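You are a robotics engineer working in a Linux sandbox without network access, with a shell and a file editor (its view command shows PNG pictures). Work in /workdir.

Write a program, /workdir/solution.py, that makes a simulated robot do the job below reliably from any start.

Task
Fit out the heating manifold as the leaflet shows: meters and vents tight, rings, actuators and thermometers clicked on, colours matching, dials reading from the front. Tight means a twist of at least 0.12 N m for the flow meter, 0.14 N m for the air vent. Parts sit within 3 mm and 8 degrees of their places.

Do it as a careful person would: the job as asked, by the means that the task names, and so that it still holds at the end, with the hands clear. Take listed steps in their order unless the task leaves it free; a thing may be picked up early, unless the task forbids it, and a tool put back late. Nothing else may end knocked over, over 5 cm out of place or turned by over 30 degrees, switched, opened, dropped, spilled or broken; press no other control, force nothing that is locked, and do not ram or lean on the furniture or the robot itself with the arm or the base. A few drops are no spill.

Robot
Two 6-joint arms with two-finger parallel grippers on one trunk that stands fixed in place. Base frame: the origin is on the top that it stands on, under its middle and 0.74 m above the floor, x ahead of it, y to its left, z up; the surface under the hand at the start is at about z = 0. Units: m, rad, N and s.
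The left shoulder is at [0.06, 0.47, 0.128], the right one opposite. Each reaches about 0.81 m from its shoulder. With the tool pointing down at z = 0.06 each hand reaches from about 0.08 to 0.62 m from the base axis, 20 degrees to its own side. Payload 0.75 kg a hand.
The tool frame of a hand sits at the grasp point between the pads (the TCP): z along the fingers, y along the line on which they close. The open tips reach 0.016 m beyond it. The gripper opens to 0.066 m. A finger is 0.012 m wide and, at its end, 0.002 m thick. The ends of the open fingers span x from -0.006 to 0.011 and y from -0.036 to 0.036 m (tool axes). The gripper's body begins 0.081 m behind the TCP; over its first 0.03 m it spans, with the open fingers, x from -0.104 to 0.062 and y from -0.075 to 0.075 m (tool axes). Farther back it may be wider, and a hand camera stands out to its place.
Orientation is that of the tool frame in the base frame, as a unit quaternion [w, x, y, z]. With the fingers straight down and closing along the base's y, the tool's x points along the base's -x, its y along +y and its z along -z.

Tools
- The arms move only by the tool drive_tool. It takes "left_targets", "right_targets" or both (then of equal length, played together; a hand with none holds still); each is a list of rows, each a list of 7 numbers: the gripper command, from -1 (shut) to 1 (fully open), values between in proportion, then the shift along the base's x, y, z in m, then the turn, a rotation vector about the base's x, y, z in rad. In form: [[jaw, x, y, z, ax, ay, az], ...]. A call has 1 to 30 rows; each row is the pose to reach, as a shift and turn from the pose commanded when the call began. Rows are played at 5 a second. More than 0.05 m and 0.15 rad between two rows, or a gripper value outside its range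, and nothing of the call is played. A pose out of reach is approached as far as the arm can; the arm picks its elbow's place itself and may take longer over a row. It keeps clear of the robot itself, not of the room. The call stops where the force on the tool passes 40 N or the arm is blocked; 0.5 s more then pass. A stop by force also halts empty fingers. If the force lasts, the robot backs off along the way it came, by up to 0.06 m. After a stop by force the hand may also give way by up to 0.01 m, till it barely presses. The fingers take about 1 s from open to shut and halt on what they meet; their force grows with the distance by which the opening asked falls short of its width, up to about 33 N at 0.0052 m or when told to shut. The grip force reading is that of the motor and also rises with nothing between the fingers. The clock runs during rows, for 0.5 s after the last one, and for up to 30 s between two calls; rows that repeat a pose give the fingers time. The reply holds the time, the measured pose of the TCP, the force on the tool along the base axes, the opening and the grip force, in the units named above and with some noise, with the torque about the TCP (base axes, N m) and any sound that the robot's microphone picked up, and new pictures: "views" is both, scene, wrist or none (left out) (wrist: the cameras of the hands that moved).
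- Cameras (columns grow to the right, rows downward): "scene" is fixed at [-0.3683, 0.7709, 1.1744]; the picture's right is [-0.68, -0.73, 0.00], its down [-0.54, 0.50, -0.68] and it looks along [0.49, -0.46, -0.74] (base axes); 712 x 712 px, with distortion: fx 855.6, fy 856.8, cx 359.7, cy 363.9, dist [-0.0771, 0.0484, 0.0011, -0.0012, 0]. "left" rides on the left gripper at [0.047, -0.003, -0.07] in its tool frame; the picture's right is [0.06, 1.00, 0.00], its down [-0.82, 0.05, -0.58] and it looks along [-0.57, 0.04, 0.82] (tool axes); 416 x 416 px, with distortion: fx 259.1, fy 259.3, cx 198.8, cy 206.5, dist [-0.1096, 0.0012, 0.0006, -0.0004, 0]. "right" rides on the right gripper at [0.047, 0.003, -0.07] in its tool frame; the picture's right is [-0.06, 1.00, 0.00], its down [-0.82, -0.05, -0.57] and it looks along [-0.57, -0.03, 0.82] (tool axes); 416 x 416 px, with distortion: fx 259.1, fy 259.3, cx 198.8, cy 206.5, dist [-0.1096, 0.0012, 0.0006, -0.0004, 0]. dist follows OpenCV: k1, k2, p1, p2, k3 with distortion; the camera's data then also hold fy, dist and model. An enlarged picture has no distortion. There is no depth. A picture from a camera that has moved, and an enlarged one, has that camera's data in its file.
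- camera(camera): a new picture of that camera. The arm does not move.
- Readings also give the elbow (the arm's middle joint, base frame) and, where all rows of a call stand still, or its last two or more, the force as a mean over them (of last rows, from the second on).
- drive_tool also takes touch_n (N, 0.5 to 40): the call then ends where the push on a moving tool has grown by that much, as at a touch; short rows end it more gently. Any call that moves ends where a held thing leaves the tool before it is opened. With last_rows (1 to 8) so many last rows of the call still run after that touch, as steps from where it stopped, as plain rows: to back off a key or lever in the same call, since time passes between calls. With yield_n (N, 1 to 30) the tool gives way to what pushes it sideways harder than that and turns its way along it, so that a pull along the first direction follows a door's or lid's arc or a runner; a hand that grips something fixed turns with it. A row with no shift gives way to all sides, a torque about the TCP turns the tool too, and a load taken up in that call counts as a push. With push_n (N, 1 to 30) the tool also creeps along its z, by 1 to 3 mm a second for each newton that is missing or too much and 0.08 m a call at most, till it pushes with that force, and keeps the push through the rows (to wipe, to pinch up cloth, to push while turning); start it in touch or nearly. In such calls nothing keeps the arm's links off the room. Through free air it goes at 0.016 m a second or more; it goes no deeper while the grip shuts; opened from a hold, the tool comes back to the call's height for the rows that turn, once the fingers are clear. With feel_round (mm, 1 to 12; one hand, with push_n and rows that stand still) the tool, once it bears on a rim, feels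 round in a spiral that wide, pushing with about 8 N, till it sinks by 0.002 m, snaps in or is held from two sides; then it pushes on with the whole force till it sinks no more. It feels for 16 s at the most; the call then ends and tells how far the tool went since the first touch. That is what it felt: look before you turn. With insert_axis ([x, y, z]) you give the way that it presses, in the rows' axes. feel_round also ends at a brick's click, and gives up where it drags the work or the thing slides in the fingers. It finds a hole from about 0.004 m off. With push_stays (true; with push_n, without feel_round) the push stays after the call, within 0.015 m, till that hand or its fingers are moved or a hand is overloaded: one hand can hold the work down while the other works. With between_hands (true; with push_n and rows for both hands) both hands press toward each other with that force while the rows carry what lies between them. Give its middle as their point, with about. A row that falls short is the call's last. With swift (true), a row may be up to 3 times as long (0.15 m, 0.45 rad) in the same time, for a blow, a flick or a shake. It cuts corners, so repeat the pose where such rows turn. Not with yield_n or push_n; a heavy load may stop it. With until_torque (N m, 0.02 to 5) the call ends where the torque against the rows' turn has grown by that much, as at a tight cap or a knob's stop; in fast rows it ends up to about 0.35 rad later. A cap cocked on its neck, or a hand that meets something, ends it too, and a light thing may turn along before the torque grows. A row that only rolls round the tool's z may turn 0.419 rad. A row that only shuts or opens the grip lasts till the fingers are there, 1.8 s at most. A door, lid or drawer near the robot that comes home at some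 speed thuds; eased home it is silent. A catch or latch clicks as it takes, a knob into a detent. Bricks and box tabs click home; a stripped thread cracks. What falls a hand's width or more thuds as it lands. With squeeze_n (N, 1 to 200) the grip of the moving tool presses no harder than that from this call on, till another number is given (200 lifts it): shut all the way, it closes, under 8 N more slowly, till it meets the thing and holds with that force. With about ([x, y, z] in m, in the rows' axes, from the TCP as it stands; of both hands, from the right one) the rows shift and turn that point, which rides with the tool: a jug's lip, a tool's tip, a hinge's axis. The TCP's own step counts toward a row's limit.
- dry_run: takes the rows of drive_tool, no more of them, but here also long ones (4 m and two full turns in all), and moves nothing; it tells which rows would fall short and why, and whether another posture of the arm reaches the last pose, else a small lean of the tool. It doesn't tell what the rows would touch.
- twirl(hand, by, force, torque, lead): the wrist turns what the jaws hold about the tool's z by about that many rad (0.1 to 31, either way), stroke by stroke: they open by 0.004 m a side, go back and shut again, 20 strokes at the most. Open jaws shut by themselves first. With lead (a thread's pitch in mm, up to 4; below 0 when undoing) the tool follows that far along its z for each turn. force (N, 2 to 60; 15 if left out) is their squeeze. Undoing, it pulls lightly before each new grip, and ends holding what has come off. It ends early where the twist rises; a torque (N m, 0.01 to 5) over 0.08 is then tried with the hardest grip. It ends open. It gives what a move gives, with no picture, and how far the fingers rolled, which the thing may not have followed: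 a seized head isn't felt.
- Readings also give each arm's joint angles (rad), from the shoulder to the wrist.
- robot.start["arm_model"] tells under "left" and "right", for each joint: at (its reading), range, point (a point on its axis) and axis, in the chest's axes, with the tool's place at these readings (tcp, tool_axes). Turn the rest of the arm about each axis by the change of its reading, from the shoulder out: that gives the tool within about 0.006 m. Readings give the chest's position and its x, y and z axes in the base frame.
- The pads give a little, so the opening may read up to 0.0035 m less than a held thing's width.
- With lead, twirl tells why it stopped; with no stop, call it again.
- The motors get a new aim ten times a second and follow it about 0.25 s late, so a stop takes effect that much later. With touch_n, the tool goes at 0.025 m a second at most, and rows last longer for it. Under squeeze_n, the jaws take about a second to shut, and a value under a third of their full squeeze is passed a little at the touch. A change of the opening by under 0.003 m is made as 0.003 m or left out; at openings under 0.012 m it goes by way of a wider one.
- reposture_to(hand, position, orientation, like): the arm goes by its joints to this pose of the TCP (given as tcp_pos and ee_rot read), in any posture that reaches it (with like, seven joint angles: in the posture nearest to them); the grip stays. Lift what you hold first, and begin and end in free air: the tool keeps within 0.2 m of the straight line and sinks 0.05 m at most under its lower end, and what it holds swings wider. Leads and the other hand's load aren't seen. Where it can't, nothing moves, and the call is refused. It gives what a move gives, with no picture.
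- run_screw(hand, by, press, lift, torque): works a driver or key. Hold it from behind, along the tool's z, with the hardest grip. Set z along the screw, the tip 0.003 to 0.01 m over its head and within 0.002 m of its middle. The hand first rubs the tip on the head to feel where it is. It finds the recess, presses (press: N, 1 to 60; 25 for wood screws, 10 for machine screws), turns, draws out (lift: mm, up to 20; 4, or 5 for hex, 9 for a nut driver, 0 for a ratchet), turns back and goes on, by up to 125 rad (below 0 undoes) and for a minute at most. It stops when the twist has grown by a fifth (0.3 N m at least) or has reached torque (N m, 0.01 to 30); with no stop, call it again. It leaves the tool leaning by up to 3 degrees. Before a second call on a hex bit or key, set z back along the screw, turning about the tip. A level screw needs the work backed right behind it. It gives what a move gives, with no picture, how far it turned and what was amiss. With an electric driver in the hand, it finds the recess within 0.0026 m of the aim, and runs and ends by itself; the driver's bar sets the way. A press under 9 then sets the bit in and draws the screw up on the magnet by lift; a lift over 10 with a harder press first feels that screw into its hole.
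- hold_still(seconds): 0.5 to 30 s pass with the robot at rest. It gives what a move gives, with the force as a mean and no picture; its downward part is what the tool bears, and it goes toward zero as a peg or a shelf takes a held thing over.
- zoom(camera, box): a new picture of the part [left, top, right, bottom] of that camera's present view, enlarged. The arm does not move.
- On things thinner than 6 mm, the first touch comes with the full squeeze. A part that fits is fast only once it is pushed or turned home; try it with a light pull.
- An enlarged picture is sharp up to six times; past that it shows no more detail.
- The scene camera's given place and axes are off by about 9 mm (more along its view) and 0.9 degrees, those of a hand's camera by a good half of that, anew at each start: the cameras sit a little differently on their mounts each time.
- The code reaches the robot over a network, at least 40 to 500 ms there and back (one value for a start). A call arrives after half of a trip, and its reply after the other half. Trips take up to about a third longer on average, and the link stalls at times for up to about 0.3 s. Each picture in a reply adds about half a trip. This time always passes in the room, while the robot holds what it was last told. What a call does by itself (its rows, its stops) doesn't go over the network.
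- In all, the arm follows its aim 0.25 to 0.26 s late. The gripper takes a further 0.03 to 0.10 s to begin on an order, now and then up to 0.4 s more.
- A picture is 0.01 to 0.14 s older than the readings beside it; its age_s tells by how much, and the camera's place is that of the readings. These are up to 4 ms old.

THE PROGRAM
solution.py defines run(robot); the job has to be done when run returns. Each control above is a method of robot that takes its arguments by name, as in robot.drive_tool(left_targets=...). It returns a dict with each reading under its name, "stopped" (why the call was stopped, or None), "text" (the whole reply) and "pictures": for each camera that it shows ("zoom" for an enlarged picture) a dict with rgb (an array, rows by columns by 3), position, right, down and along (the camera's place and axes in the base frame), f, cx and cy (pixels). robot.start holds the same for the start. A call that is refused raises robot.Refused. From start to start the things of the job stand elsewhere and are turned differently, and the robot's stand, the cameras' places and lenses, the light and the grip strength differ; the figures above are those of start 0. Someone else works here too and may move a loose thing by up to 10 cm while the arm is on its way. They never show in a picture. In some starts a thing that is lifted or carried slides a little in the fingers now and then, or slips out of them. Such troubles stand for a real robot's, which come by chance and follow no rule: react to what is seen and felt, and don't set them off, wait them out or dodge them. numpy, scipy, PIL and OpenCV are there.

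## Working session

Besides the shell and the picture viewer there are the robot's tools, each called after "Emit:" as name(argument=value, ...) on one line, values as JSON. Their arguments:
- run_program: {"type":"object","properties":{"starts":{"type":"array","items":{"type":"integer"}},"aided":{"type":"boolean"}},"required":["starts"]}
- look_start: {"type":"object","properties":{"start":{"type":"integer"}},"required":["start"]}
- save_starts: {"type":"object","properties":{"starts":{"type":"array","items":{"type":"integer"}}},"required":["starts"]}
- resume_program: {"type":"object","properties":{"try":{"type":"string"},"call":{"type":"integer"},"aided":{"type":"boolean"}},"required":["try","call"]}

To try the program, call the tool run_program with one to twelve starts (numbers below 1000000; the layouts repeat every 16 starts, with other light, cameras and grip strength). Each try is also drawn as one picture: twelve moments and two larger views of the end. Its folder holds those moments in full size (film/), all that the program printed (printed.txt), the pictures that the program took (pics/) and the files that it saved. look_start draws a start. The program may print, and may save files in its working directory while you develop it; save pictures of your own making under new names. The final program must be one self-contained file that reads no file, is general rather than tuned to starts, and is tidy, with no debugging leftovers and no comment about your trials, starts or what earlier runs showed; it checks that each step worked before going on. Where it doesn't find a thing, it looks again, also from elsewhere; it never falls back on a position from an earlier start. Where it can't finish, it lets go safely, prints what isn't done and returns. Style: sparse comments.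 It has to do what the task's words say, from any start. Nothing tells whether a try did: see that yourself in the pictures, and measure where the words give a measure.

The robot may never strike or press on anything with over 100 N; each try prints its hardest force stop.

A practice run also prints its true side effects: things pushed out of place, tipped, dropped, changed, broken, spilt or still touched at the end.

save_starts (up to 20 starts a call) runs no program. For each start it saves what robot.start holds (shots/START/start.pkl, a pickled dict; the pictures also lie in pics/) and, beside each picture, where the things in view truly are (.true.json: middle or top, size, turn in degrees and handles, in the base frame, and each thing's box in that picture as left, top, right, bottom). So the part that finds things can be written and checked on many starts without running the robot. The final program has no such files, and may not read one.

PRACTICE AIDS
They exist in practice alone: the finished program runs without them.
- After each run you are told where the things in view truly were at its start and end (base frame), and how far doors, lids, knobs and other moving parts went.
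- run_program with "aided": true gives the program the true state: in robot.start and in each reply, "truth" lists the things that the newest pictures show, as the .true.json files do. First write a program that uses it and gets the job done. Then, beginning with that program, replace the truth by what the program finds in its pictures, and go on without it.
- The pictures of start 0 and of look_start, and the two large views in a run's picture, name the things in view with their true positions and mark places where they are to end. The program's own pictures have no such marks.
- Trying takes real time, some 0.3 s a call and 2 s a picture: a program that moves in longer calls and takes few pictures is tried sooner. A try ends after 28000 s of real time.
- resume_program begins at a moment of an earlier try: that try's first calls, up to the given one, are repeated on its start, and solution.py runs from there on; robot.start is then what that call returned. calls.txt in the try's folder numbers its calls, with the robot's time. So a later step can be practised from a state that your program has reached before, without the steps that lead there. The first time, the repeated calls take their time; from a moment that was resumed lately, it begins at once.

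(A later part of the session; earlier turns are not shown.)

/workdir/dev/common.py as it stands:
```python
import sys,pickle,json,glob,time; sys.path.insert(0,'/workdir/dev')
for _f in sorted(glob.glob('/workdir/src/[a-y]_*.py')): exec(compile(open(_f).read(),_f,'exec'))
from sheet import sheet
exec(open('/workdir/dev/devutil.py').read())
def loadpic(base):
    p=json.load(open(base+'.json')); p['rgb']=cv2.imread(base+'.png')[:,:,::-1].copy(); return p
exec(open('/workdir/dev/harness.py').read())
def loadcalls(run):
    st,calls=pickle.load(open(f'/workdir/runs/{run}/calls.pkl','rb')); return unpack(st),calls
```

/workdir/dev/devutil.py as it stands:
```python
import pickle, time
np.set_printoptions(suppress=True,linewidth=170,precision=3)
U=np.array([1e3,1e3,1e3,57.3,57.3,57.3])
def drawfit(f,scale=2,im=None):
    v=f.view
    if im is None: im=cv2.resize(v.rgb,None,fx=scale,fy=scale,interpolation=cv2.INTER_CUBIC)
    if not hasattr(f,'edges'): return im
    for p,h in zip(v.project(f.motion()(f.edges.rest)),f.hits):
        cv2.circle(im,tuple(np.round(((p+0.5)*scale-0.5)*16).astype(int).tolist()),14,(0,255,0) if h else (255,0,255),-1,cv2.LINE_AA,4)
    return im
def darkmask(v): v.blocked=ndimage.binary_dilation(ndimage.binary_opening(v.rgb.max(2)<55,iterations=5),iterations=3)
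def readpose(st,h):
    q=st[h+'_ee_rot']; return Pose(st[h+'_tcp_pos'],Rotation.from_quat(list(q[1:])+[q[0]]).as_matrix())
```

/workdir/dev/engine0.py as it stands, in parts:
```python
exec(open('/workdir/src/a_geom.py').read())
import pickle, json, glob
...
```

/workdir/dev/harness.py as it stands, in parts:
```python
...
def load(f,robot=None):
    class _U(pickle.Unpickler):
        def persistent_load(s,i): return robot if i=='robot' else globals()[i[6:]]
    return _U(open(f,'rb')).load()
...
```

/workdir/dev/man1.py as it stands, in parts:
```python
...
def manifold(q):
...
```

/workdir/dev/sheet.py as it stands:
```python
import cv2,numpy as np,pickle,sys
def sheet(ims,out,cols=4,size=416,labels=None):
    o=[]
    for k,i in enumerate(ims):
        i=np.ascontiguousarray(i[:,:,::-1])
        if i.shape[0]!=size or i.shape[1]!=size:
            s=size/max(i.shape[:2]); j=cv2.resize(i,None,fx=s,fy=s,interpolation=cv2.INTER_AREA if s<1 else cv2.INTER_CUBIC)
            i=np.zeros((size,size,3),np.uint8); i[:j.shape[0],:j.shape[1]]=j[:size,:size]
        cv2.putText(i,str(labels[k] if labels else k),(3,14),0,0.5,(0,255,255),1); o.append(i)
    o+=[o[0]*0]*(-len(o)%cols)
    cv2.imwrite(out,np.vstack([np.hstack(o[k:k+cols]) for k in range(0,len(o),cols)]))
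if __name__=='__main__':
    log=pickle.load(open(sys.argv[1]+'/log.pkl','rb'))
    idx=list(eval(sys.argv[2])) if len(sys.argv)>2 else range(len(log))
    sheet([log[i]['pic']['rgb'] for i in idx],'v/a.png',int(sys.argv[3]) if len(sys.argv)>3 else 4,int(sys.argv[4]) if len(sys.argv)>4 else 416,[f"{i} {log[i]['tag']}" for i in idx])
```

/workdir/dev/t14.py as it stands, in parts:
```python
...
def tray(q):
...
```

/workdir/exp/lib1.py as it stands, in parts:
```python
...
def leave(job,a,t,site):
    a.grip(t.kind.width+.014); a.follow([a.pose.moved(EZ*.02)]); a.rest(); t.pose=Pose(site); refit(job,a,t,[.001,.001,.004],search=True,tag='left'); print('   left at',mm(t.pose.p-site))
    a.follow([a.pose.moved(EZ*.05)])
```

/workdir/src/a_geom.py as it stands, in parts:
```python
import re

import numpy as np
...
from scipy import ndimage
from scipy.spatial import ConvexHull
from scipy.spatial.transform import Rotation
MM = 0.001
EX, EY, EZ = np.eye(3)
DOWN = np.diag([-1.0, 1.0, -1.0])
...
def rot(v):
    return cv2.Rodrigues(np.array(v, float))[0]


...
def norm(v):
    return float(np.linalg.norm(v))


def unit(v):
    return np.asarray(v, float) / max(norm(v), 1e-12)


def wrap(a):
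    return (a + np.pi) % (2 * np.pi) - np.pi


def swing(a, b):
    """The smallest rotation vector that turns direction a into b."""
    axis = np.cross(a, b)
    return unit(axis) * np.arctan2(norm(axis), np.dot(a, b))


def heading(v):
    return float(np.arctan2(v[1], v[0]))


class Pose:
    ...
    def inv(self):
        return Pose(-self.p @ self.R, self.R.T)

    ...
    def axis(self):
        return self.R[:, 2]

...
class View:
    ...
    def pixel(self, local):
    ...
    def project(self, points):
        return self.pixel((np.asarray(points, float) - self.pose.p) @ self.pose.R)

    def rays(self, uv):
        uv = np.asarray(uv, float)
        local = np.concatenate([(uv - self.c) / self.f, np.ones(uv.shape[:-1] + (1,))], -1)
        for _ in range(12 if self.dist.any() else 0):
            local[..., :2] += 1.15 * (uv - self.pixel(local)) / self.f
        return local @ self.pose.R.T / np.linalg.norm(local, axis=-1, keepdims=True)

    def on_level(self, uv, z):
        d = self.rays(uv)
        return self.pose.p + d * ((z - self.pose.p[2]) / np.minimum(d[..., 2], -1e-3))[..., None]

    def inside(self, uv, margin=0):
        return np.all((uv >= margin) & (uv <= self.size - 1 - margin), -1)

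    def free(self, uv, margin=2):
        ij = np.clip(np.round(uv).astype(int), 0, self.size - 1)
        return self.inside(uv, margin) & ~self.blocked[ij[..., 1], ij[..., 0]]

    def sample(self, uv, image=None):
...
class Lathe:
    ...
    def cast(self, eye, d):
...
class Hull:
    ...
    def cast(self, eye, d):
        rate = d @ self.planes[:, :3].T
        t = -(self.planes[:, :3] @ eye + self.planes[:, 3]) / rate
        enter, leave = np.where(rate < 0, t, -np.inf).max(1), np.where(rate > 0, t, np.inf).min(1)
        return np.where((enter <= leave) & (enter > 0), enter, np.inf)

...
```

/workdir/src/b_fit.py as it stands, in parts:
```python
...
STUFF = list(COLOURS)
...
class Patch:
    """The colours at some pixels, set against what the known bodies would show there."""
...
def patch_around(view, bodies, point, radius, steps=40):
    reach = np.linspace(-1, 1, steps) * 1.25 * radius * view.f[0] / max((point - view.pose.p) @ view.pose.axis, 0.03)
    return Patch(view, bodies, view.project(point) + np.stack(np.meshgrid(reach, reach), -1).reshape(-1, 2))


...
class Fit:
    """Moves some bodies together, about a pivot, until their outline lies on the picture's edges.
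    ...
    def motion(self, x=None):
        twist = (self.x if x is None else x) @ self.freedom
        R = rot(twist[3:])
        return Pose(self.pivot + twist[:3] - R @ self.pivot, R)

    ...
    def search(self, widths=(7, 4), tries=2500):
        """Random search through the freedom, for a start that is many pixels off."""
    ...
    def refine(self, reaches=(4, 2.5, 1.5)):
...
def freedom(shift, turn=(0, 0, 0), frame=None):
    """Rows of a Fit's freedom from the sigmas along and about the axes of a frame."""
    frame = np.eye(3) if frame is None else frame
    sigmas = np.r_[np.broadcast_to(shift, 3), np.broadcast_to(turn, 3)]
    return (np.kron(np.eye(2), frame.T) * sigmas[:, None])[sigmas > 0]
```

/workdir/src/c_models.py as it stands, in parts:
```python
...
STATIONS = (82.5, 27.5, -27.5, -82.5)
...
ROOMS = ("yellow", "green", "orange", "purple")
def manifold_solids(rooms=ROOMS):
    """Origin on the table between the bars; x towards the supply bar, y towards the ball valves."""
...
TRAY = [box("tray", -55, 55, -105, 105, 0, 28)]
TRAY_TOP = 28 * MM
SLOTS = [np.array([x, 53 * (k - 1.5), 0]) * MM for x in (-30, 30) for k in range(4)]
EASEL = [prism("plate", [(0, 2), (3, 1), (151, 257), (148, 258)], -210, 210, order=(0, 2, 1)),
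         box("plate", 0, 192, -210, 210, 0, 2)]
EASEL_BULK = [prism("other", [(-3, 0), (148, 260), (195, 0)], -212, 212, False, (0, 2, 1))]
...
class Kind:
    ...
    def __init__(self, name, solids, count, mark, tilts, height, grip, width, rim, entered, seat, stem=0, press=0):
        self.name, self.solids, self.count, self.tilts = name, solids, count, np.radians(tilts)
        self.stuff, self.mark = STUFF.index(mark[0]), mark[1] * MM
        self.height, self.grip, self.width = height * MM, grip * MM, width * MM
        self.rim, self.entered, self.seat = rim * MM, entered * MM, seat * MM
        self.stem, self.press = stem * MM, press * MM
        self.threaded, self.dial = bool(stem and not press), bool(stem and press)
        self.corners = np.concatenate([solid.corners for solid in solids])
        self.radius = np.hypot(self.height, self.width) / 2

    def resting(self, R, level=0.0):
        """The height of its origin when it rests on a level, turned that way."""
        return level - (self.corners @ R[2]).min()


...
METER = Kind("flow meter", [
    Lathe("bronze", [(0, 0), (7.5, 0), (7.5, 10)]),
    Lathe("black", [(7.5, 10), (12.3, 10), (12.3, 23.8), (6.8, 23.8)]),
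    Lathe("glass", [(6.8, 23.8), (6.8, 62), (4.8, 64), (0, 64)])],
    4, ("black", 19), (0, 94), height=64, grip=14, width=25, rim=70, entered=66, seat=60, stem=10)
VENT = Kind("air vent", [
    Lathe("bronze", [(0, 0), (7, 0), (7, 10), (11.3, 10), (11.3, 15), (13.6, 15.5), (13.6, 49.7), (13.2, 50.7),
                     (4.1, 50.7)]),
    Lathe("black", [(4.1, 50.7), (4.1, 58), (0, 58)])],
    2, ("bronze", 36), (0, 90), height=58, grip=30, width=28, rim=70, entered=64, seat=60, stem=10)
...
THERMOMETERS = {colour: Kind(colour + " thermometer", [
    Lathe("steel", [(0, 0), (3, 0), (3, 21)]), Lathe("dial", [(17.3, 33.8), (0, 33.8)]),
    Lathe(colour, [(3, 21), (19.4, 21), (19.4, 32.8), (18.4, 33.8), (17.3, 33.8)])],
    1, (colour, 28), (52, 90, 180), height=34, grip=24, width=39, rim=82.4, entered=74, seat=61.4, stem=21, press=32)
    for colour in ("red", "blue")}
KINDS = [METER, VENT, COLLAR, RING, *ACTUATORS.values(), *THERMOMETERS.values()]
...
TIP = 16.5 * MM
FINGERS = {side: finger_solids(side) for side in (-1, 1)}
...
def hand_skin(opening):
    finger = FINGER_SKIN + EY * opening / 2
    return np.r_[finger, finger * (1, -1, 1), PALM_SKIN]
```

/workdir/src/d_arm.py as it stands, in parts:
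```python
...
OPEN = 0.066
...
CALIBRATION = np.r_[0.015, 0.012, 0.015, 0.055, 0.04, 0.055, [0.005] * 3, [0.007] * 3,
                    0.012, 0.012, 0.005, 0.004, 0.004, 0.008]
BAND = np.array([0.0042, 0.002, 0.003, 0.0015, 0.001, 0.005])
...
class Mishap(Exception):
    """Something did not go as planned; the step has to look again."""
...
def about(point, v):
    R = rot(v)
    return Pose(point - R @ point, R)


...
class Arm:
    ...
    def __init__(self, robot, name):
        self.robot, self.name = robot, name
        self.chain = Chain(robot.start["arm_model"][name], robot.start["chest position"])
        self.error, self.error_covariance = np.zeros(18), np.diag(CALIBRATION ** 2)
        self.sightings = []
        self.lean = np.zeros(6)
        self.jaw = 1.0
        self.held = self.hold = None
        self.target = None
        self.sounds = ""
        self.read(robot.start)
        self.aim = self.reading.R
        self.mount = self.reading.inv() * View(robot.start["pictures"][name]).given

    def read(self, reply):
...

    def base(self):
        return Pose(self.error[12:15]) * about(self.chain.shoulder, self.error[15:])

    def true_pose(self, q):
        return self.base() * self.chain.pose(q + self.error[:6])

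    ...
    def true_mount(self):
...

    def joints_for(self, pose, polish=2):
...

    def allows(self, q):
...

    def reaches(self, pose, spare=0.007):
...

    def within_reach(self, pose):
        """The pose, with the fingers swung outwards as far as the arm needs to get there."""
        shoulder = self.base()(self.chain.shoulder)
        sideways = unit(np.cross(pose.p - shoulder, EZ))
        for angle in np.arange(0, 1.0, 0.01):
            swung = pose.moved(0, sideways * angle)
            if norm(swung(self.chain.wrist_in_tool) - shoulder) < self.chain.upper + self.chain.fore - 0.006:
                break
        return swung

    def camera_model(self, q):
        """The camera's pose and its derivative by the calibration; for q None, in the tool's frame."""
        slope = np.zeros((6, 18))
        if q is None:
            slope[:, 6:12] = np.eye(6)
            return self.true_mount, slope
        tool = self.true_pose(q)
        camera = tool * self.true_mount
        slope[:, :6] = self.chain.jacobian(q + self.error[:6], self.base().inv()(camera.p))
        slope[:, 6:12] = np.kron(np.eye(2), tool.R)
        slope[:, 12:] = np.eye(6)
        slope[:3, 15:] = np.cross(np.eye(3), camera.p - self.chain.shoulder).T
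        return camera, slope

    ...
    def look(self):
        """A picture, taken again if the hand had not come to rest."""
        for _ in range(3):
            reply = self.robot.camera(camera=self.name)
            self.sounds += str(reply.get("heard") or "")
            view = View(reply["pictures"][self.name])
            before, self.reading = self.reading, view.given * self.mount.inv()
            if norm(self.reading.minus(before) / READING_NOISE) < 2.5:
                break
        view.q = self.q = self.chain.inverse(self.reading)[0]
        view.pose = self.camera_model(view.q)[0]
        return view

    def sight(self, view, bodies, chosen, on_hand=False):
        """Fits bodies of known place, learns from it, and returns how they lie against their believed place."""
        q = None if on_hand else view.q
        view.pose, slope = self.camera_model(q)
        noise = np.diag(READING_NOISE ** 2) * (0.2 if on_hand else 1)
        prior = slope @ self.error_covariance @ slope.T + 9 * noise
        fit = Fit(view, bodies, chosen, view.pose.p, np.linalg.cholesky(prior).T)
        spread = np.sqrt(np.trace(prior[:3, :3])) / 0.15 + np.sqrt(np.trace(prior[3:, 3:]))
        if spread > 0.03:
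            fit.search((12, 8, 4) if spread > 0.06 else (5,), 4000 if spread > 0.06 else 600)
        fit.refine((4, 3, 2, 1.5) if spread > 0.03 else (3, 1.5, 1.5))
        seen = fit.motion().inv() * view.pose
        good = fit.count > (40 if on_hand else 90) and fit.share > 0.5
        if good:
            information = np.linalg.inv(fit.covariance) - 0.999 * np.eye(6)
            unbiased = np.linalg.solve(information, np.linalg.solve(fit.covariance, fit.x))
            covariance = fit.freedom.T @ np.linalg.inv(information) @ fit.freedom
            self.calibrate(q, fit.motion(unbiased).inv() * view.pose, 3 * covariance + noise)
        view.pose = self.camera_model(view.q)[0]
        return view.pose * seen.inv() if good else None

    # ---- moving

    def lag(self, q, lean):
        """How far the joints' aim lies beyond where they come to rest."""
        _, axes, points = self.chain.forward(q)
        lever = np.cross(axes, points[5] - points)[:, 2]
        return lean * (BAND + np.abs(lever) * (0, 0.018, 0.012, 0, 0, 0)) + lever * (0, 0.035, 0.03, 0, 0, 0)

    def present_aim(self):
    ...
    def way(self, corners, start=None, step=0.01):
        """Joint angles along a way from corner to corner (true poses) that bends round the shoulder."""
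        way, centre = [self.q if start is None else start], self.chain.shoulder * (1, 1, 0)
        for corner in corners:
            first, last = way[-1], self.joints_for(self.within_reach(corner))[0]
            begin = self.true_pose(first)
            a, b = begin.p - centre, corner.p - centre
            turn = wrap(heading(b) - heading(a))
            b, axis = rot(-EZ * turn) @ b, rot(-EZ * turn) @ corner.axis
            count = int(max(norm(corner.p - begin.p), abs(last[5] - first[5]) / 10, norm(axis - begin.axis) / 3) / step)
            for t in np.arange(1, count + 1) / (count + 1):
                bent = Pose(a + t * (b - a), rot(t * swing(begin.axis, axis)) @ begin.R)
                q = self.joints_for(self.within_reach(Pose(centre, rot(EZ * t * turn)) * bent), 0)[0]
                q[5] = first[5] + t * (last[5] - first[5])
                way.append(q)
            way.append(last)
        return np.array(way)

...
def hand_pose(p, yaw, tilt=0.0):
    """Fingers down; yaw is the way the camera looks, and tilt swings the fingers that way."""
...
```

```bash
cd /workdir; cat > src/e_world.py <<'E'


# ---------------------------------------------------------------- what is where

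class Thing:
    def __init__(self, kind, pose):
        self.kind, self.pose = kind, pose
        self.range = np.inf
        self.site = None
        self.held = False
        self.dial_read = False

    @property
    def body(self):
        return self.kind.solids, self.pose

    @property
    def middle(self):
        return self.pose(EZ * self.kind.height / 2)

    @property
    def upright(self):
        return self.pose.axis[2] > 0.97

    @property
    def loose(self):
        return self.site is None and not self.held


class Site:
    """The place of a part; under is the site of the part that carries it."""

    def __init__(self, kind, name, manifold, x, y, under=None):
        self.kind, self.name, self.under = kind, f"{kind.name} {name}", under
        self.pose = manifold * Pose([x * MM, y * MM, kind.seat])
        self.thing = None
        self.done = False


def locate(view, parts, others, starts, shift, turn):
    """The best fit and pose of some bodies that stand together on the table, from several starts."""
    results = []
    for x, y, yaw in starts:
        pose = Pose([x, y, 0], rot(EZ * yaw))
        for wide in (True, False):
            bodies = [(solids, pose * at) for solids, at in parts] + others
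            play = freedom([shift, shift, 0], [0, 0, turn]) if wide else freedom(0.007, [0.012, 0.012, 0.03])
            fit = Fit(view, bodies, range(len(parts)), pose.p, play, 4 if wide else 3)
            fit.search((12, 8, 5), 3000) if wide else fit.search((4,), 400).refine()
            pose = fit.motion() * pose
        results.append((fit, pose))
    return max(results, key=lambda result: result[0].count * result[0].share)


def flat(view, pose):
    """The pose on the table that looks the same from this view."""
    return Pose(view.on_level(view.project(pose.p), 0), rot(EZ * pose.yaw))


def dial_angle(view, pose, others):
    """How far the top of a dial's scale is turned from the x axis of its pose, or None if it can't be read."""
    angles = np.radians(np.arange(-180, 180, 1.5))

    def bumps(degrees, width):
        return np.exp(-0.5 * (wrap(angles[:, None] - np.radians(degrees)) / np.radians(width)) ** 2).sum(1)

    ticks, figures = bumps(range(-120, 121, 15), 2.2), bumps(range(-180, 180, 60), [11, 11, 11, 11, 11, 6])
    match, seen = 0, 0
    for radius, print_ in [(r, figures) for r in (8.5, 9.7, 10.9)] + [(r, ticks) for r in (14.2, 14.9, 15.6)]:
        points = pose(np.c_[radius * np.cos(angles), radius * np.sin(angles), 33.8 + 0 * angles] * MM)
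        uv = view.project(points)
        clear = view.free(uv) & (cast(others, view.pose.p, view.rays(uv))[0] > norm(points[0] - view.pose.p))
        if clear.sum() < 20:
            return None
        ink = -view.sample(uv).max(1)
        ink = (ink - ink[clear].mean()) * clear
        print_ = np.fft.ifftshift(print_ - print_.mean())
        match += np.fft.irfft(np.fft.rfft(unit(ink)) * np.fft.rfft(unit(print_)).conj()) / 6
        seen += clear.mean() / 6
    best = match.argmax()
    rival = match[np.abs(wrap(angles - angles[best])) > 0.15].max()
    return angles[best] if seen > 0.6 and match[best] > max(0.3, 1.08 * rival) else None


class World:
    """The furniture and the parts, in a frame that is tied to the manifold as the scene camera first saw it."""

    def __init__(self):
        self.solids = manifold_solids()
        self.manifold = self.easel = self.tray = None
        self.robot = []
        self.things = []
        self.last_seen = {}

    def furniture(self):
        pieces = [(self.solids, self.manifold), (EASEL, self.easel), (TRAY, self.tray)]
        return [piece for piece in pieces if piece[1] is not None]

    def bodies(self, but=None):
        return self.furniture() + [thing.body for thing in self.things if thing is not but]

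    def loose(self, kind):
        return [thing for thing in self.things if thing.kind is kind and thing.loose]

    def missing(self, kind):
        return kind.count - sum(thing.kind is kind for thing in self.things)

    def lose(self, thing):
        self.things.remove(thing)
        self.last_seen[thing.kind] = thing.middle
        if thing.site:
            thing.site.thing, thing.site.done = None, False

    # ---- furniture

    def find_furniture(self, view):
        dark = ndimage.binary_opening(view.rgb.max(2) < 0.55 * np.median(view.rgb.max(2)), iterations=5)
        view.blocked = ndimage.binary_dilation(dark, iterations=3)
        fit, pose = locate(view, [(self.solids, Pose())], [],
                           [(0.3, y, 0) for y in (-0.2, -0.08, 0.04, 0.16, 0.28)], 0.06, 0.2)
        if fit.count < 250 or fit.share < 0.5:
            return False
        self.manifold, self.easel = flat(view, pose), None
        view.pose = self.manifold * pose.inv() * view.pose
        starts = [(*self.manifold([0.16, y, 0])[:2], self.manifold.yaw + turn)
                  for y in (-0.08, 0, 0.08) for turn in (-0.25, 0, 0.25)]
        fit, pose = locate(view, [(EASEL, Pose())], self.furniture(), starts, 0.05, 0.12)
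        if fit.count < 50:
            return False
        self.easel = flat(view, pose)
        self.find_tray(view)
        return True

    def find_tray(self, view):
        stock = [THERMOMETERS["blue"], THERMOMETERS["red"], VENT, VENT] + [METER] * 4
        parts = [(TRAY, Pose())] + [(kind.solids, Pose(slot + EZ * (TRAY_TOP - kind.stem)))
                                    for kind, slot in zip(stock, SLOTS)]
        starts = [(x, y, yaw) for x in (0.27, 0.41) for y in (0.22, 0.33, 0.44, 0.55, 0.66) for yaw in (-0.3, 0.3)
                  if view.free(view.project([x, y, TRAY_TOP]))]
        if starts:
            fit, pose = locate(view, parts, self.furniture(), starts, 0.04, 0.2)
            if fit.count > 150 and fit.share > 0.6:
                self.tray = flat(view, pose)

    def follow_tray(self, view, hand):
        """Keeps the tray's pose up to date, with the parts that stand in it."""
        if view.inside(view.project(self.tray.p), 40) and norm(view.pose.p - self.tray.p) < 0.45:
            fit = Fit(view, self.bodies() + hand, [2], self.tray.p, freedom([0.003, 0.003, 0], [0, 0, 0.02]), 4)
            if fit.refine((5, 3, 2)).count > 60 and fit.share > 0.6:
                self.tray = fit.motion() * self.tray

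    def read_labels(self, views):
        """The colour of each station's label."""
        misfit = np.zeros((len(STATIONS), len(ROOMS)))
        for view in views:
            for row, y in zip(misfit, STATIONS):
                spots = [(x, y + dy, 4.2) for x in (-92, -89, -82, -79) for dy in range(-20, 21, 4)]
                patch = Patch(view, [(self.solids, self.manifold)], view.project(self.manifold(np.array(spots) * MM)))
                row += patch.misfit[patch.seen][:, [STUFF.index(colour) for colour in ROOMS]].sum(0)
        rooms = [ROOMS[k] for k in linear_sum_assignment(misfit)[1]]
        self.solids = manifold_solids(rooms)
        return rooms

    def levels(self, p):
        """The heights on which a thing may rest over this point, within a part's size."""
        x, y, _ = self.manifold.inv()(p) / MM
        if self.tray and TRAY[0].distance(self.tray.inv()([[p[0], p[1], 0.01]]))[0] < 0:
            return [TRAY_TOP]
        if -97.5 < x < 77.5 and -180 < y < 210:
            return [4 * MM] + [58 * MM] * bool(abs(x) < 65)
        return [0.0]

    # ---- parts

    def judge(self, view, others, thing, doubt):
        """Fits a resting thing whose place is known within the doubt; its pose there, or None, and if it is in sight."""
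        kind, middle = thing.kind, thing.middle
        patch = patch_around(view, others, middle, kind.radius + doubt)
        if patch.gain(thing.body)[2] < 0.45:
            return None, False
        pose = thing.pose
        for play in (freedom([doubt, doubt, 0.0004], [0, 0, 0 if abs(pose.axis[2]) > 0.999 else 0.15]),
                     freedom(0.004, 0.15)):
            fit = Fit(view, [(kind.solids, pose)] + others, [0], middle, play, 2.5)
            pose = fit.search((7, 4), 500).refine((4, 2.5, 1.5)).motion() * pose
            _, gain, in_sight = patch.gain((kind.solids, pose))
            if fit.count >= 18 and fit.share > 0.6 and gain > 0.6 and in_sight > 0.45:
                return pose, True
            if gain < 0.6 or norm(middle - view.pose.p) > 0.2:
                break
        return None, in_sight > 0.75

    def survey(self, view, hand):
        """Checks the loose things that should be in the picture, and adds those that are new."""
        if self.tray is None:
            self.find_tray(view)
        else:
            self.follow_tray(view, hand)
        present = []
        for thing in sorted(self.things, key=lambda thing: norm(thing.middle - view.pose.p)):
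            distance = norm(thing.middle - view.pose.p)
            if thing.loose and distance < min(SIGHT, 2.5 * thing.range) and in_view(view, thing.middle):
                pose, in_sight = self.judge(view, self.bodies(thing) + hand, thing, 0.003)
                if pose is not None:
                    present.append(thing)
                    if distance < 1.3 * thing.range or norm(pose.p - thing.pose.p) > 0.005:
                        thing.pose, thing.range = pose, distance
                elif in_sight:
                    self.lose(thing)
        for kind, guess in self.guesses(view, hand):
            thing = Thing(kind, guess)
            if any(norm(thing.middle - other.middle) < 0.4 * (kind.width + other.kind.width) for other in present):
                continue
            thing.pose = self.judge(view, self.bodies() + hand, thing, 0.005)[0]
            if thing.pose is None:
                continue
            thing.range = norm(thing.middle - view.pose.p)
            if not self.missing(kind):
                moved = [other for other in self.loose(kind) if other not in present]
                moved.sort(key=lambda other: norm(other.middle - thing.middle))
                if not moved or norm(moved[0].middle - thing.middle) > 0.12:
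                    continue
                self.lose(moved[0])
            self.things.append(thing)
            present.append(thing)
        for thing in present:
            if thing.kind.dial and thing.upright and norm(thing.middle - view.pose.p) < 0.2:
                self.read_dial(view, thing, hand)
        return present

    def read_dial(self, view, thing, hand):
        angle = dial_angle(view, thing.pose, self.bodies(thing) + hand)
        if angle is not None:
            thing.pose, thing.dial_read = thing.pose * Pose(R=rot(EZ * angle)), True
        return angle

    def guesses(self, view, hand):
        """Kinds and poses that would account for patches of colour that nothing known explains."""
        kinds = [kind for kind in KINDS if self.missing(kind) or self.loose(kind)]
        grid = np.stack(np.meshgrid(*(np.arange(0, n, 2) for n in view.size)), -1)
        whole = Patch(view, self.bodies() + hand, grid.reshape(-1, 2))
        shape = grid.shape[:2]
        expected = whole.stuff.reshape(shape)
        usual = np.min([np.where(ndimage.binary_dilation(expected == stuff, iterations=2).ravel(),
                                 whole.misfit[:, stuff], np.inf) for stuff in np.unique(expected)], 0)
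        floor = view.on_level(grid, 0.02).reshape(-1, 3)
        near = (np.linalg.norm(floor - view.pose.p, axis=1) < SIGHT) & whole.seen
        found = []
        for kind in kinds:
            marked = near & (whole.oddness[:, kind.stuff] < 14) & (whole.misfit[:, kind.stuff] < usual - 1)
            labels, count = ndimage.label(ndimage.binary_closing(marked.reshape(shape), iterations=2))
            sizes = np.bincount(labels.ravel() * marked, minlength=count + 1)
            for label in np.argsort(-sizes[1:])[:8] + 1:
                blob = (labels.ravel() == label) & marked
                uv = grid.reshape(-1, 2)[blob].mean(0)
                across = kind.width * view.f[0] / 2 / norm(view.on_level(uv, 0.03) - view.pose.p)
                if max(6, 0.06 * across ** 2) < sizes[label] < 4 * across ** 2:
                    found += self.postures(view, hand, kind, uv)
        return [(kind, pose) for _, kind, pose in sorted(found, key=lambda guess: -guess[0])]

    def postures(self, view, hand, kind, uv):
        """The likeliest ways in which a thing rests whose mark shows at this pixel."""
        around = view.on_level(uv, 0.03)
        patch = patch_around(view, self.bodies() + hand, around, 1.6 * kind.radius, 44)
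        turns = [rot(EZ * yaw) @ rot(EY * tilt) for tilt in kind.tilts
                 for yaw in (np.arange(16) * np.pi / 8 if 0.1 < tilt < 3 else [0])]
        guesses = []
        for level in (0.0, 4 * MM, TRAY_TOP, 58 * MM):
            rests = [(R, kind.resting(R, level)) for R in turns]
            rests += [(np.eye(3), level - kind.stem)] * bool(kind.stem and level == TRAY_TOP)
            for R, z in rests:
                mark = view.on_level(uv, z + R[2, 2] * kind.mark)
                pose = Pose(mark - R[:, 2] * kind.mark, R)
                if level not in self.levels(pose(EZ * kind.height / 2)):
                    continue
                shown = patch.rays[cast([(kind.solids, pose)], patch.eye, patch.rays)[1] == kind.stuff]
                if len(shown):
                    pose.p += mark - view.on_level(view.project(patch.eye + shown.mean(0)), mark[2])
                    total, gain, _ = patch.gain((kind.solids, pose))
                    if gain > 0.3:
                        guesses.append((total * norm(around - patch.eye) ** 0 * kind.radius ** 2, kind, pose))
        return sorted(guesses, key=lambda guess: -guess[0])[:2]


SIGHT = 0.42


def in_view(view, point):
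    off = point - view.pose.p
    return off @ view.pose.axis > 0.6 * norm(off) and view.inside(view.project(point), 8)
E
sed -i 's/^from scipy.spatial import ConvexHull/from scipy.optimize import linear_sum_assignment\nfrom scipy.spatial import ConvexHull/' src/a_geom.py
sed -i 's/ \* norm(around - patch.eye) \*\* 0 \* / * /' src/e_world.py
python - <<'E'
exec(open('/workdir/dev/common.py').read())
class Job: pass
D=load('dev/dials.pkl')
for v,p in D:
    out=[]
    for turn in (0,1,2.5):
        a=dial_angle(v,p*Pose(R=rot(EZ*turn)),[]); out.append(None if a is None else round(np.degrees(wrap(a+turn)),1))
    print(out, round(norm(v.pose.p-p.p),3))
E
```

```text
[np.float64(0.0), np.float64(0.3), np.float64(-0.8)] 0.165
[np.float64(0.0), np.float64(0.3), np.float64(-0.8)] 0.147
[np.float64(0.0), np.float64(0.3), np.float64(0.7)] 0.131
[np.float64(1.5), np.float64(1.8), np.float64(2.2)] 0.131
[None, None, None] 0.15
```

```bash
cd /workdir; cat > src/f_plan.py <<'E'


# ---------------------------------------------------------------- planning

YAWS = np.arange(24) * np.pi / 12
TILTS = (0, 0.2, -0.2, 0.45, -0.45, 0.7, -0.7, 0.87)
PLAY = 12 * MM
MARGINS = np.interp(hand_skin(0)[:, 2], [-0.081, TIP], [0.02, 0.005])
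NOWHERE = (np.inf, None)


def cheapest(options):
    return min(options, key=lambda option: option[0], default=NOWHERE)


def slant(hold):
    """The angle between the fingers and the axis of what they hold; 0 for a grip from its top."""
    return float(np.arctan2(hold.axis[0], -hold.axis[2]))


class Room:
    """The obstacles of one moment, without the thing that is being handled."""

    def __init__(self, world, but=None):
        bodies = [(EASEL_BULK if solids is EASEL else solids, pose) for solids, pose in world.bodies(but)] + world.robot
        self.solids = [(solid, pose.inv()) for solids, pose in bodies for solid in solids]
        corners = [pose(solid.corners) for solids, pose in bodies for solid in solids]
        self.low, self.high = (np.array([limit(c, 0) for c in corners]) for limit in (np.min, np.max))

    def shares(self, points, margins):
        """For the table and each obstacle near by, the smallest share of a margin that the points leave."""
        margins = np.broadcast_to(margins, len(points))
        shares = [np.min(points[:, 2] / margins)]
        low, high = points.min(0) - margins.max(), points.max(0) + margins.max()
        for k in np.flatnonzero(np.all((self.low < high) & (self.high > low), 1)):
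            solid, inverse = self.solids[k]
            near = points[:, 2] - margins < self.high[k, 2]
            if near.any():
                shares.append(np.min(solid.distance(inverse(points[near])) / margins[near]))
        return np.minimum(shares, 1)

    def space(self, points):
        return np.min([solid.distance(inverse(points)) for solid, inverse in self.solids], 0)

    def cost(self, arm, tool, opening):
        """How awkward a pose of the hand is; infinite if it is out of reach or collides."""
        q, slack = arm.joints_for(tool, 0)
        if slack < 0.006 or not arm.allows(q):
            return np.inf
        shares = self.shares(tool(hand_skin(opening)), MARGINS)
        if shares.min() < 0.15:
            return np.inf
        return (3 * np.sum((1 - shares) ** 2) + 3 * (1 + tool.axis[2]) + 0.06 * q[5] ** 2 + 0.2 * q[3] ** 2
                + 20 * max(0.025 - slack, 0) + 2 * max(0.6 - q[4], 0))


def grasps(thing):
    """Poses of the hand that take a thing across its diameter."""
    kind, pose = thing.kind, thing.pose
    for yaw, tilt in itertools.product(YAWS, TILTS):
        tool = hand_pose(pose(EZ * (kind.grip + 5 * MM)), yaw, tilt)
        across = tool.R[:, 1]
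        if abs(across @ pose.axis) < 0.135:
            tool = tool.moved(0, swing(across, across - (across @ pose.axis) * pose.axis))
            angle = abs(slant(tool.inv() * pose))
            tool.p -= tool.R @ (2.5 * MM, 0, TIP - (5 + 3 * np.sin(angle)) * MM)
            if angle < 1.2:
                lowest = (pose.inv() * tool)([(-1.5 * MM, 0, TIP), (8.7 * MM, 0, TIP)])[:, 2].min()
                tool.p += pose.axis * max(kind.grip - lowest, 0)
            yield tool


class Plan:
    """Finds the next move that brings a thing nearer to a site: onto it, upright within reach, or onto its side."""

    def __init__(self, world, arms, thing, site):
        self.arms, self.thing, self.kind, self.site = arms, thing, thing.kind, site
        self.room = Room(world, thing)
        self.middle = world.manifold.p
        self.opening = self.kind.width + PLAY
        self.known = {}

    def remembered(self, method, arm, hold):
        yaw = round(heading(hold.inv().R[:, 1]) / 0.1) if self.kind.dial else 0
        key = method.__name__, arm.name, round(slant(hold) / 0.05), yaw
        if key not in self.known:
            self.known[key] = method(arm, hold)
        return self.known[key]

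    def turned(self, hold, tilt):
        """The orientations in which a held thing can be let go with its axis at this tilt."""
        carried = Pose(R=DOWN) * hold
        turn = swing(carried.axis, [np.copysign(np.sin(tilt), carried.axis[0]), 0, np.cos(tilt)])
        return [rot(EZ * yaw) @ rot(turn) @ carried.R for yaw in YAWS] if norm(turn) < 1.15 else []

    def onto_site(self, arm, hold):
        """Cost and pose of the hand where it lets go of the thing on its site."""
        kind, p = self.kind, self.site.pose.p
        if abs(slant(hold)) > (0.8 if kind.dial else 0.3):
            return NOWHERE
        options = []
        for R in [self.site.pose.R] if kind.dial else self.turned(hold, 0):
            tool = Pose([*p[:2], kind.entered if kind.threaded else kind.seat], R) * hold.inv()
            if arm.reaches(Pose([*p[:2], kind.rim + 3 * MM], R) * hold.inv(), 0.003):
                blind = 1 + tool.R[:, 0] @ unit((self.middle - p) * (1, 1, 0))
                options.append((self.room.cost(arm, tool, self.opening) + 0.25 * blind, tool))
        return cheapest(options)

    def spots(self, arms):
        """Free places on the table that suit these arms, the best first."""
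        grid = np.stack(np.meshgrid(np.arange(0.1, 0.5, 0.02), np.arange(-0.66, 0.66, 0.02), 0), -1).reshape(-1, 3)
        space = np.minimum(self.room.space(grid + 0.002 * EZ), self.room.space(grid + 0.05 * EZ)) - self.kind.radius
        cost = np.linalg.norm(grid - self.thing.pose.p * (1, 1, 0), axis=1) - 30 * np.minimum(space, 0.06)
        for arm in arms:
            reach = np.linalg.norm((grid - arm.shoulder)[:, :2], axis=1)
            cost += 12 * np.maximum(np.abs(reach - 0.36) - 0.08, 0) + 100 * (reach > 0.58)
        cost[space < 0.008] = np.inf
        spots = []
        while len(spots) < 4 and cost.min() < 50:
            spots.append(grid[cost.argmin()])
            cost[np.linalg.norm(grid - spots[-1], axis=1) < 0.035] = np.inf
        return spots

    def onward(self, spot, R):
        """The cost of going on to the site from an upright stand."""
        key = tuple(spot), round(heading(R[:, 0]) / 0.1) if self.kind.dial else 0
        if key not in self.known:
            self.known[key] = self.best(Thing(self.kind, Pose(spot, R)), self.onto_site)[0]
        return self.known[key]

    def onto_table(self, arm, hold):
        finisher = min(self.arms, key=lambda arm: norm(arm.shoulder - self.site.pose.p))
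        stands = self.turned(hold, 0) if self.kind.tilts[0] == 0 else []
        for base, arms in ((10, {arm, finisher}), (20, {arm})):
            for spot in self.spots(arms):
                cost, tool = cheapest((self.room.cost(arm, Pose(spot, R) * hold.inv(), self.opening),
                                       Pose(spot, R) * hold.inv()) for R in stands)
                if cost < np.inf and (base > 10 or self.onward(spot, np.eye(3)) < np.inf):
                    return base + cost, tool
        options = []
        for spot, R in itertools.product(self.spots({arm}), self.turned(hold, self.kind.side)):
            tool = Pose(spot + EZ * self.kind.resting(R), R) * hold.inv()
            averted = abs(wrap(heading(R[:, 2]) - heading(arm.shoulder - spot)))
            options.append((30 + 3 * averted + self.room.cost(arm, tool, self.opening), tool))
        return cheapest(options)

    def best(self, thing, destination):
        """Cost, arm and grasp with which a thing gets to a destination most easily."""
        options = []
        for arm in self.arms:
            if norm((thing.middle - arm.shoulder)[:2]) < 0.72:
                options += [(self.room.cost(arm, tool, self.opening), arm, tool) for tool in grasps(thing)]
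        best = np.inf, None, None
        for cost, arm, tool in sorted(options, key=lambda option: option[0]):
            if cost + (10 if destination == self.onto_table else 0) >= best[0]:
                break
            cost += self.remembered(destination, arm, tool.inv() * thing.pose)[0]
            best = min(best, (cost, arm, tool), key=lambda option: option[0])
        return best


def rolls(world, arm, site):
    """The widest range of the last joint through which an arm can turn the thing on a site."""
    room, kind = Room(world, site.thing), site.kind
    p = site.pose.p + EZ * (kind.grip + 2 * MM + TIP)
    angles = np.linspace(2.7, -2.7, 19)
    free = [room.cost(arm, hand_pose(p, heading(p - arm.shoulder) + angle), kind.width + 8 * MM) < np.inf
            for angle in angles]
    runs, count = ndimage.label(free)
    return max((angles[runs == k + 1] for k in range(count)), key=len, default=[])


def route(world, arm, goal, opening, margin=0.022):
    """Corners of a way to the goal that is no higher and no nearer to the shoulder than it has to be."""
    room, start = Room(world, arm.held), arm.pose
    outline = hand_skin(opening)
    if arm.held:
        outline = np.r_[outline, arm.hold(arm.held.kind.corners)]

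    def raised(pose, height, reach=1.0):
        out = (pose.p - arm.shoulder) * (1, 1, 0)
        return pose.moved(EZ * max(height - pose(outline)[:, 2].min(), 0) - unit(out) * max(norm(out) - reach, 0))

    best = 0.1, None
    heights = [0.0] * (norm((goal.p - start.p)[:2]) < 0.03) + [0.08, 0.11, 0.15, 0.19, 0.23]
    for height, reach in itertools.product(heights, (1.0, 0.4, 0.3)):
        corners = [raised(start, height), raised(start, height, reach), raised(goal, height, reach), raised(goal, height)]
        way = arm.way(corners[1:], arm.joints_for(arm.within_reach(corners[0]))[0], 0.025)
        share = 1.0
        for q in way[np.argsort(-np.abs(np.arange(len(way)) - len(way) / 2))]:
            share = min(share, room.shares(arm.true_pose(q)(outline), margin).min())
            if share <= best[0]:
                break
        if share > best[0]:
            best = share + 0.05, corners + [goal]
        if best[0] >= 1:
            break
    if best[1] is None:
        raise Mishap("no free way")
    return best[1]


def lookout(world, arms, active, points, weights):
    """The arm and pose that show most of the weighted points, and how well each point is seen from there."""
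    options = []
    for arm, reach, azimuth, turn in itertools.product(arms, (0.2, 0.3, 0.4, 0.5), np.arange(-5, 6) * 0.33,
                                                       (0, 0.9, -0.9, 1.8, -1.8)):
        tool = hand_pose(arm.shoulder * (1, 1, 0) + rot(EZ * azimuth) @ (reach, 0, 0.175), azimuth + turn, -0.2)
        local = (tool * arm.true_mount).inv()(points)
        distance = np.linalg.norm(local, axis=1)
        seen = np.all(np.abs(local[:, :2]) < 0.7 * local[:, 2:], 1) * np.clip((SIGHT - 0.02 - distance) / 0.08, 0, 1)
        effort = 1 + 0.15 * (arm is not active) + 0.3 * norm(tool.p - arm.pose.p) + 0.02 * abs(turn)
        options.append((seen * np.where(local[:, 1] < 0, 1, 0.5) @ weights / effort, effort, arm, tool, seen))
    room, best, tried = Room(world), (0, None, None, None), 0
    for _, effort, arm, tool, seen in sorted(options, key=lambda option: -option[0]):
        if arm.reaches(tool) and room.shares(tool(hand_skin(OPEN)), 0.03).min() > 0.99:
            eye = tool(arm.true_mount.p)
            distance = np.linalg.norm(points - eye, axis=1)
            fingers = [(FINGERS[side], tool * Pose(side * EY * OPEN / 2)) for side in (-1, 1)]
            seen = seen * (cast(world.bodies() + fingers, eye, (points - eye) / distance[:, None])[0] > distance)
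            best = max(best, (seen @ weights / effort, arm, tool, seen), key=lambda option: option[0])
            tried += 1
            if tried == 14:
                break
    return best[1:]
E
python - <<'E'
import re
p='/workdir/src/a_geom.py'; s=open(p).read(); s=s.replace("import re\n","import itertools\nimport re\n",1); open(p,'w').write(s)
p='/workdir/src/c_models.py'; s=open(p).read()
s=s.replace("""        self.radius = np.hypot(self.height, self.width) / 2
""","""        self.radius = np.hypot(self.height, self.width) / 2
        self.side = self.tilts[self.tilts > 0][0]
""")
open(p,'w').write(s)
p='/workdir/src/d_arm.py'; s=open(p).read()
s=s.replace("0.012, 0.012, 0.005, 0.004, 0.004, 0.008]","0.022, 0.022, 0.005, 0.004, 0.004, 0.012]")
s=s.replace("""        self.error, self.error_covariance = np.zeros(18), np.diag(CALIBRATION ** 2)
        self.sightings = []
""","""        self.forget()
""")
s=s.replace("""    def base(self):
        return Pose(self.error[12:15]) * about(self.chain.shoulder, self.error[15:])
""","""    def forget(self):
        self.error, self.error_covariance = np.zeros(18), np.diag(CALIBRATION ** 2)
        self.sightings, self.local = [], np.zeros(3)

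    def base(self):
        return Pose(self.error[12:15] + self.local) * about(self.chain.shoulder, self.error[15:])

    @property
    def shoulder(self):
        return self.chain.shoulder + self.error[12:15]
""")
old=s[s.index("    def within_reach"):s.index("    def camera_model")]
s=s.replace(old,'''    def within_reach(self, pose):
        """The pose, with the fingers swung outwards as far as the arm needs to get there."""
        sideways = unit(np.cross(pose.p - self.shoulder, EZ))
        for angle in np.arange(0, 1.0, 0.01):
            swung = pose.moved(0, sideways * angle)
            if norm(swung(self.chain.wrist_in_tool) - self.shoulder) < self.chain.upper + self.chain.fore - 0.004:
                if swung.p[2] < 0.06 or self.joints_for(swung, 0)[0][4] < self.chain.limits[4, 1] - 0.04:
                    break
        return swung

''')
old=s[s.index("    def sight("):s.index("    # ---- moving")]
new=old.replace('''on_hand=False):
        """Fits bodies of known place, learns from it, and returns how they lie against their believed place."""
        q = None if on_hand else view.q
''','''on_hand=False, focus=None):
        """Fits bodies of known place and learns from it; what error is left at the focus is allowed for locally."""
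        q, self.local = None if on_hand else view.q, np.zeros(3)
''').replace('''        view.pose = self.camera_model(view.q)[0]
        return view.pose * seen.inv() if good else None
''','''            if focus is not None:
                self.local = np.clip(0.7 * (focus - (self.camera_model(q)[0] * seen.inv())(focus)), -0.002, 0.002)
        view.pose = self.camera_model(view.q)[0]
        return good
''').replace("4000 if spread","7000 if spread")
s=s.replace(old,new)
s=s.replace("way, centre = [self.q if start is None else start], self.chain.shoulder * (1, 1, 0)","way, centre = [self.q if start is None else start], self.shoulder * (1, 1, 0)")
open(p,'w').write(s)
E
python - <<'E'
import pickle,numpy as np
for k in (0,6,9):
    st=pickle.load(open(f'/workdir/shots/{k}/start.pkl','rb')); m=st['arm_model']['left']; print(np.round(m['range'],2).tolist(), np.round(m['point'][1],3), st['chest position'], list(st.keys()) if k==0 else '')
E
```

```text
[[-3.05, 3.05], [-1.82, 1.22], [0.0, 0.0], [0.03, 3.11], [-3.05, 3.05], [-1.83, 2.2], [-3.05, 3.05]] [0.06 0.47 0.  ] [-0.0001, 0.0002, 0.1281] ['stopped', 'text', 't', 'left_tcp_pos', 'left_ee_rot', 'left_ft_force', 'left_ft_torque', 'left_gripper_width', 'left_finger_force', 'left_joint angles', 'left_elbow', 'right_tcp_pos', 'right_ee_rot', 'right_ft_force', 'right_ft_torque', 'right_gripper_width', 'right_finger_force', 'right_joint angles', 'right_elbow', 'chest position', 'chest axes', 'pictures', 'arm_model']
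[[-3.05, 3.05], [-1.82, 1.22], [0.0, 0.0], [0.03, 3.11], [-3.05, 3.05], [-1.83, 2.2], [-3.05, 3.05]] [0.06 0.47 0.  ] [-0.0001, 0.0002, 0.128] 
[[-3.05, 3.05], [-1.82, 1.22], [0.0, 0.0], [0.03, 3.11], [-3.05, 3.05], [-1.83, 2.2], [-3.05, 3.05]] [0.06 0.47 0.  ] [0.0001, 0.0001, 0.128] 
```

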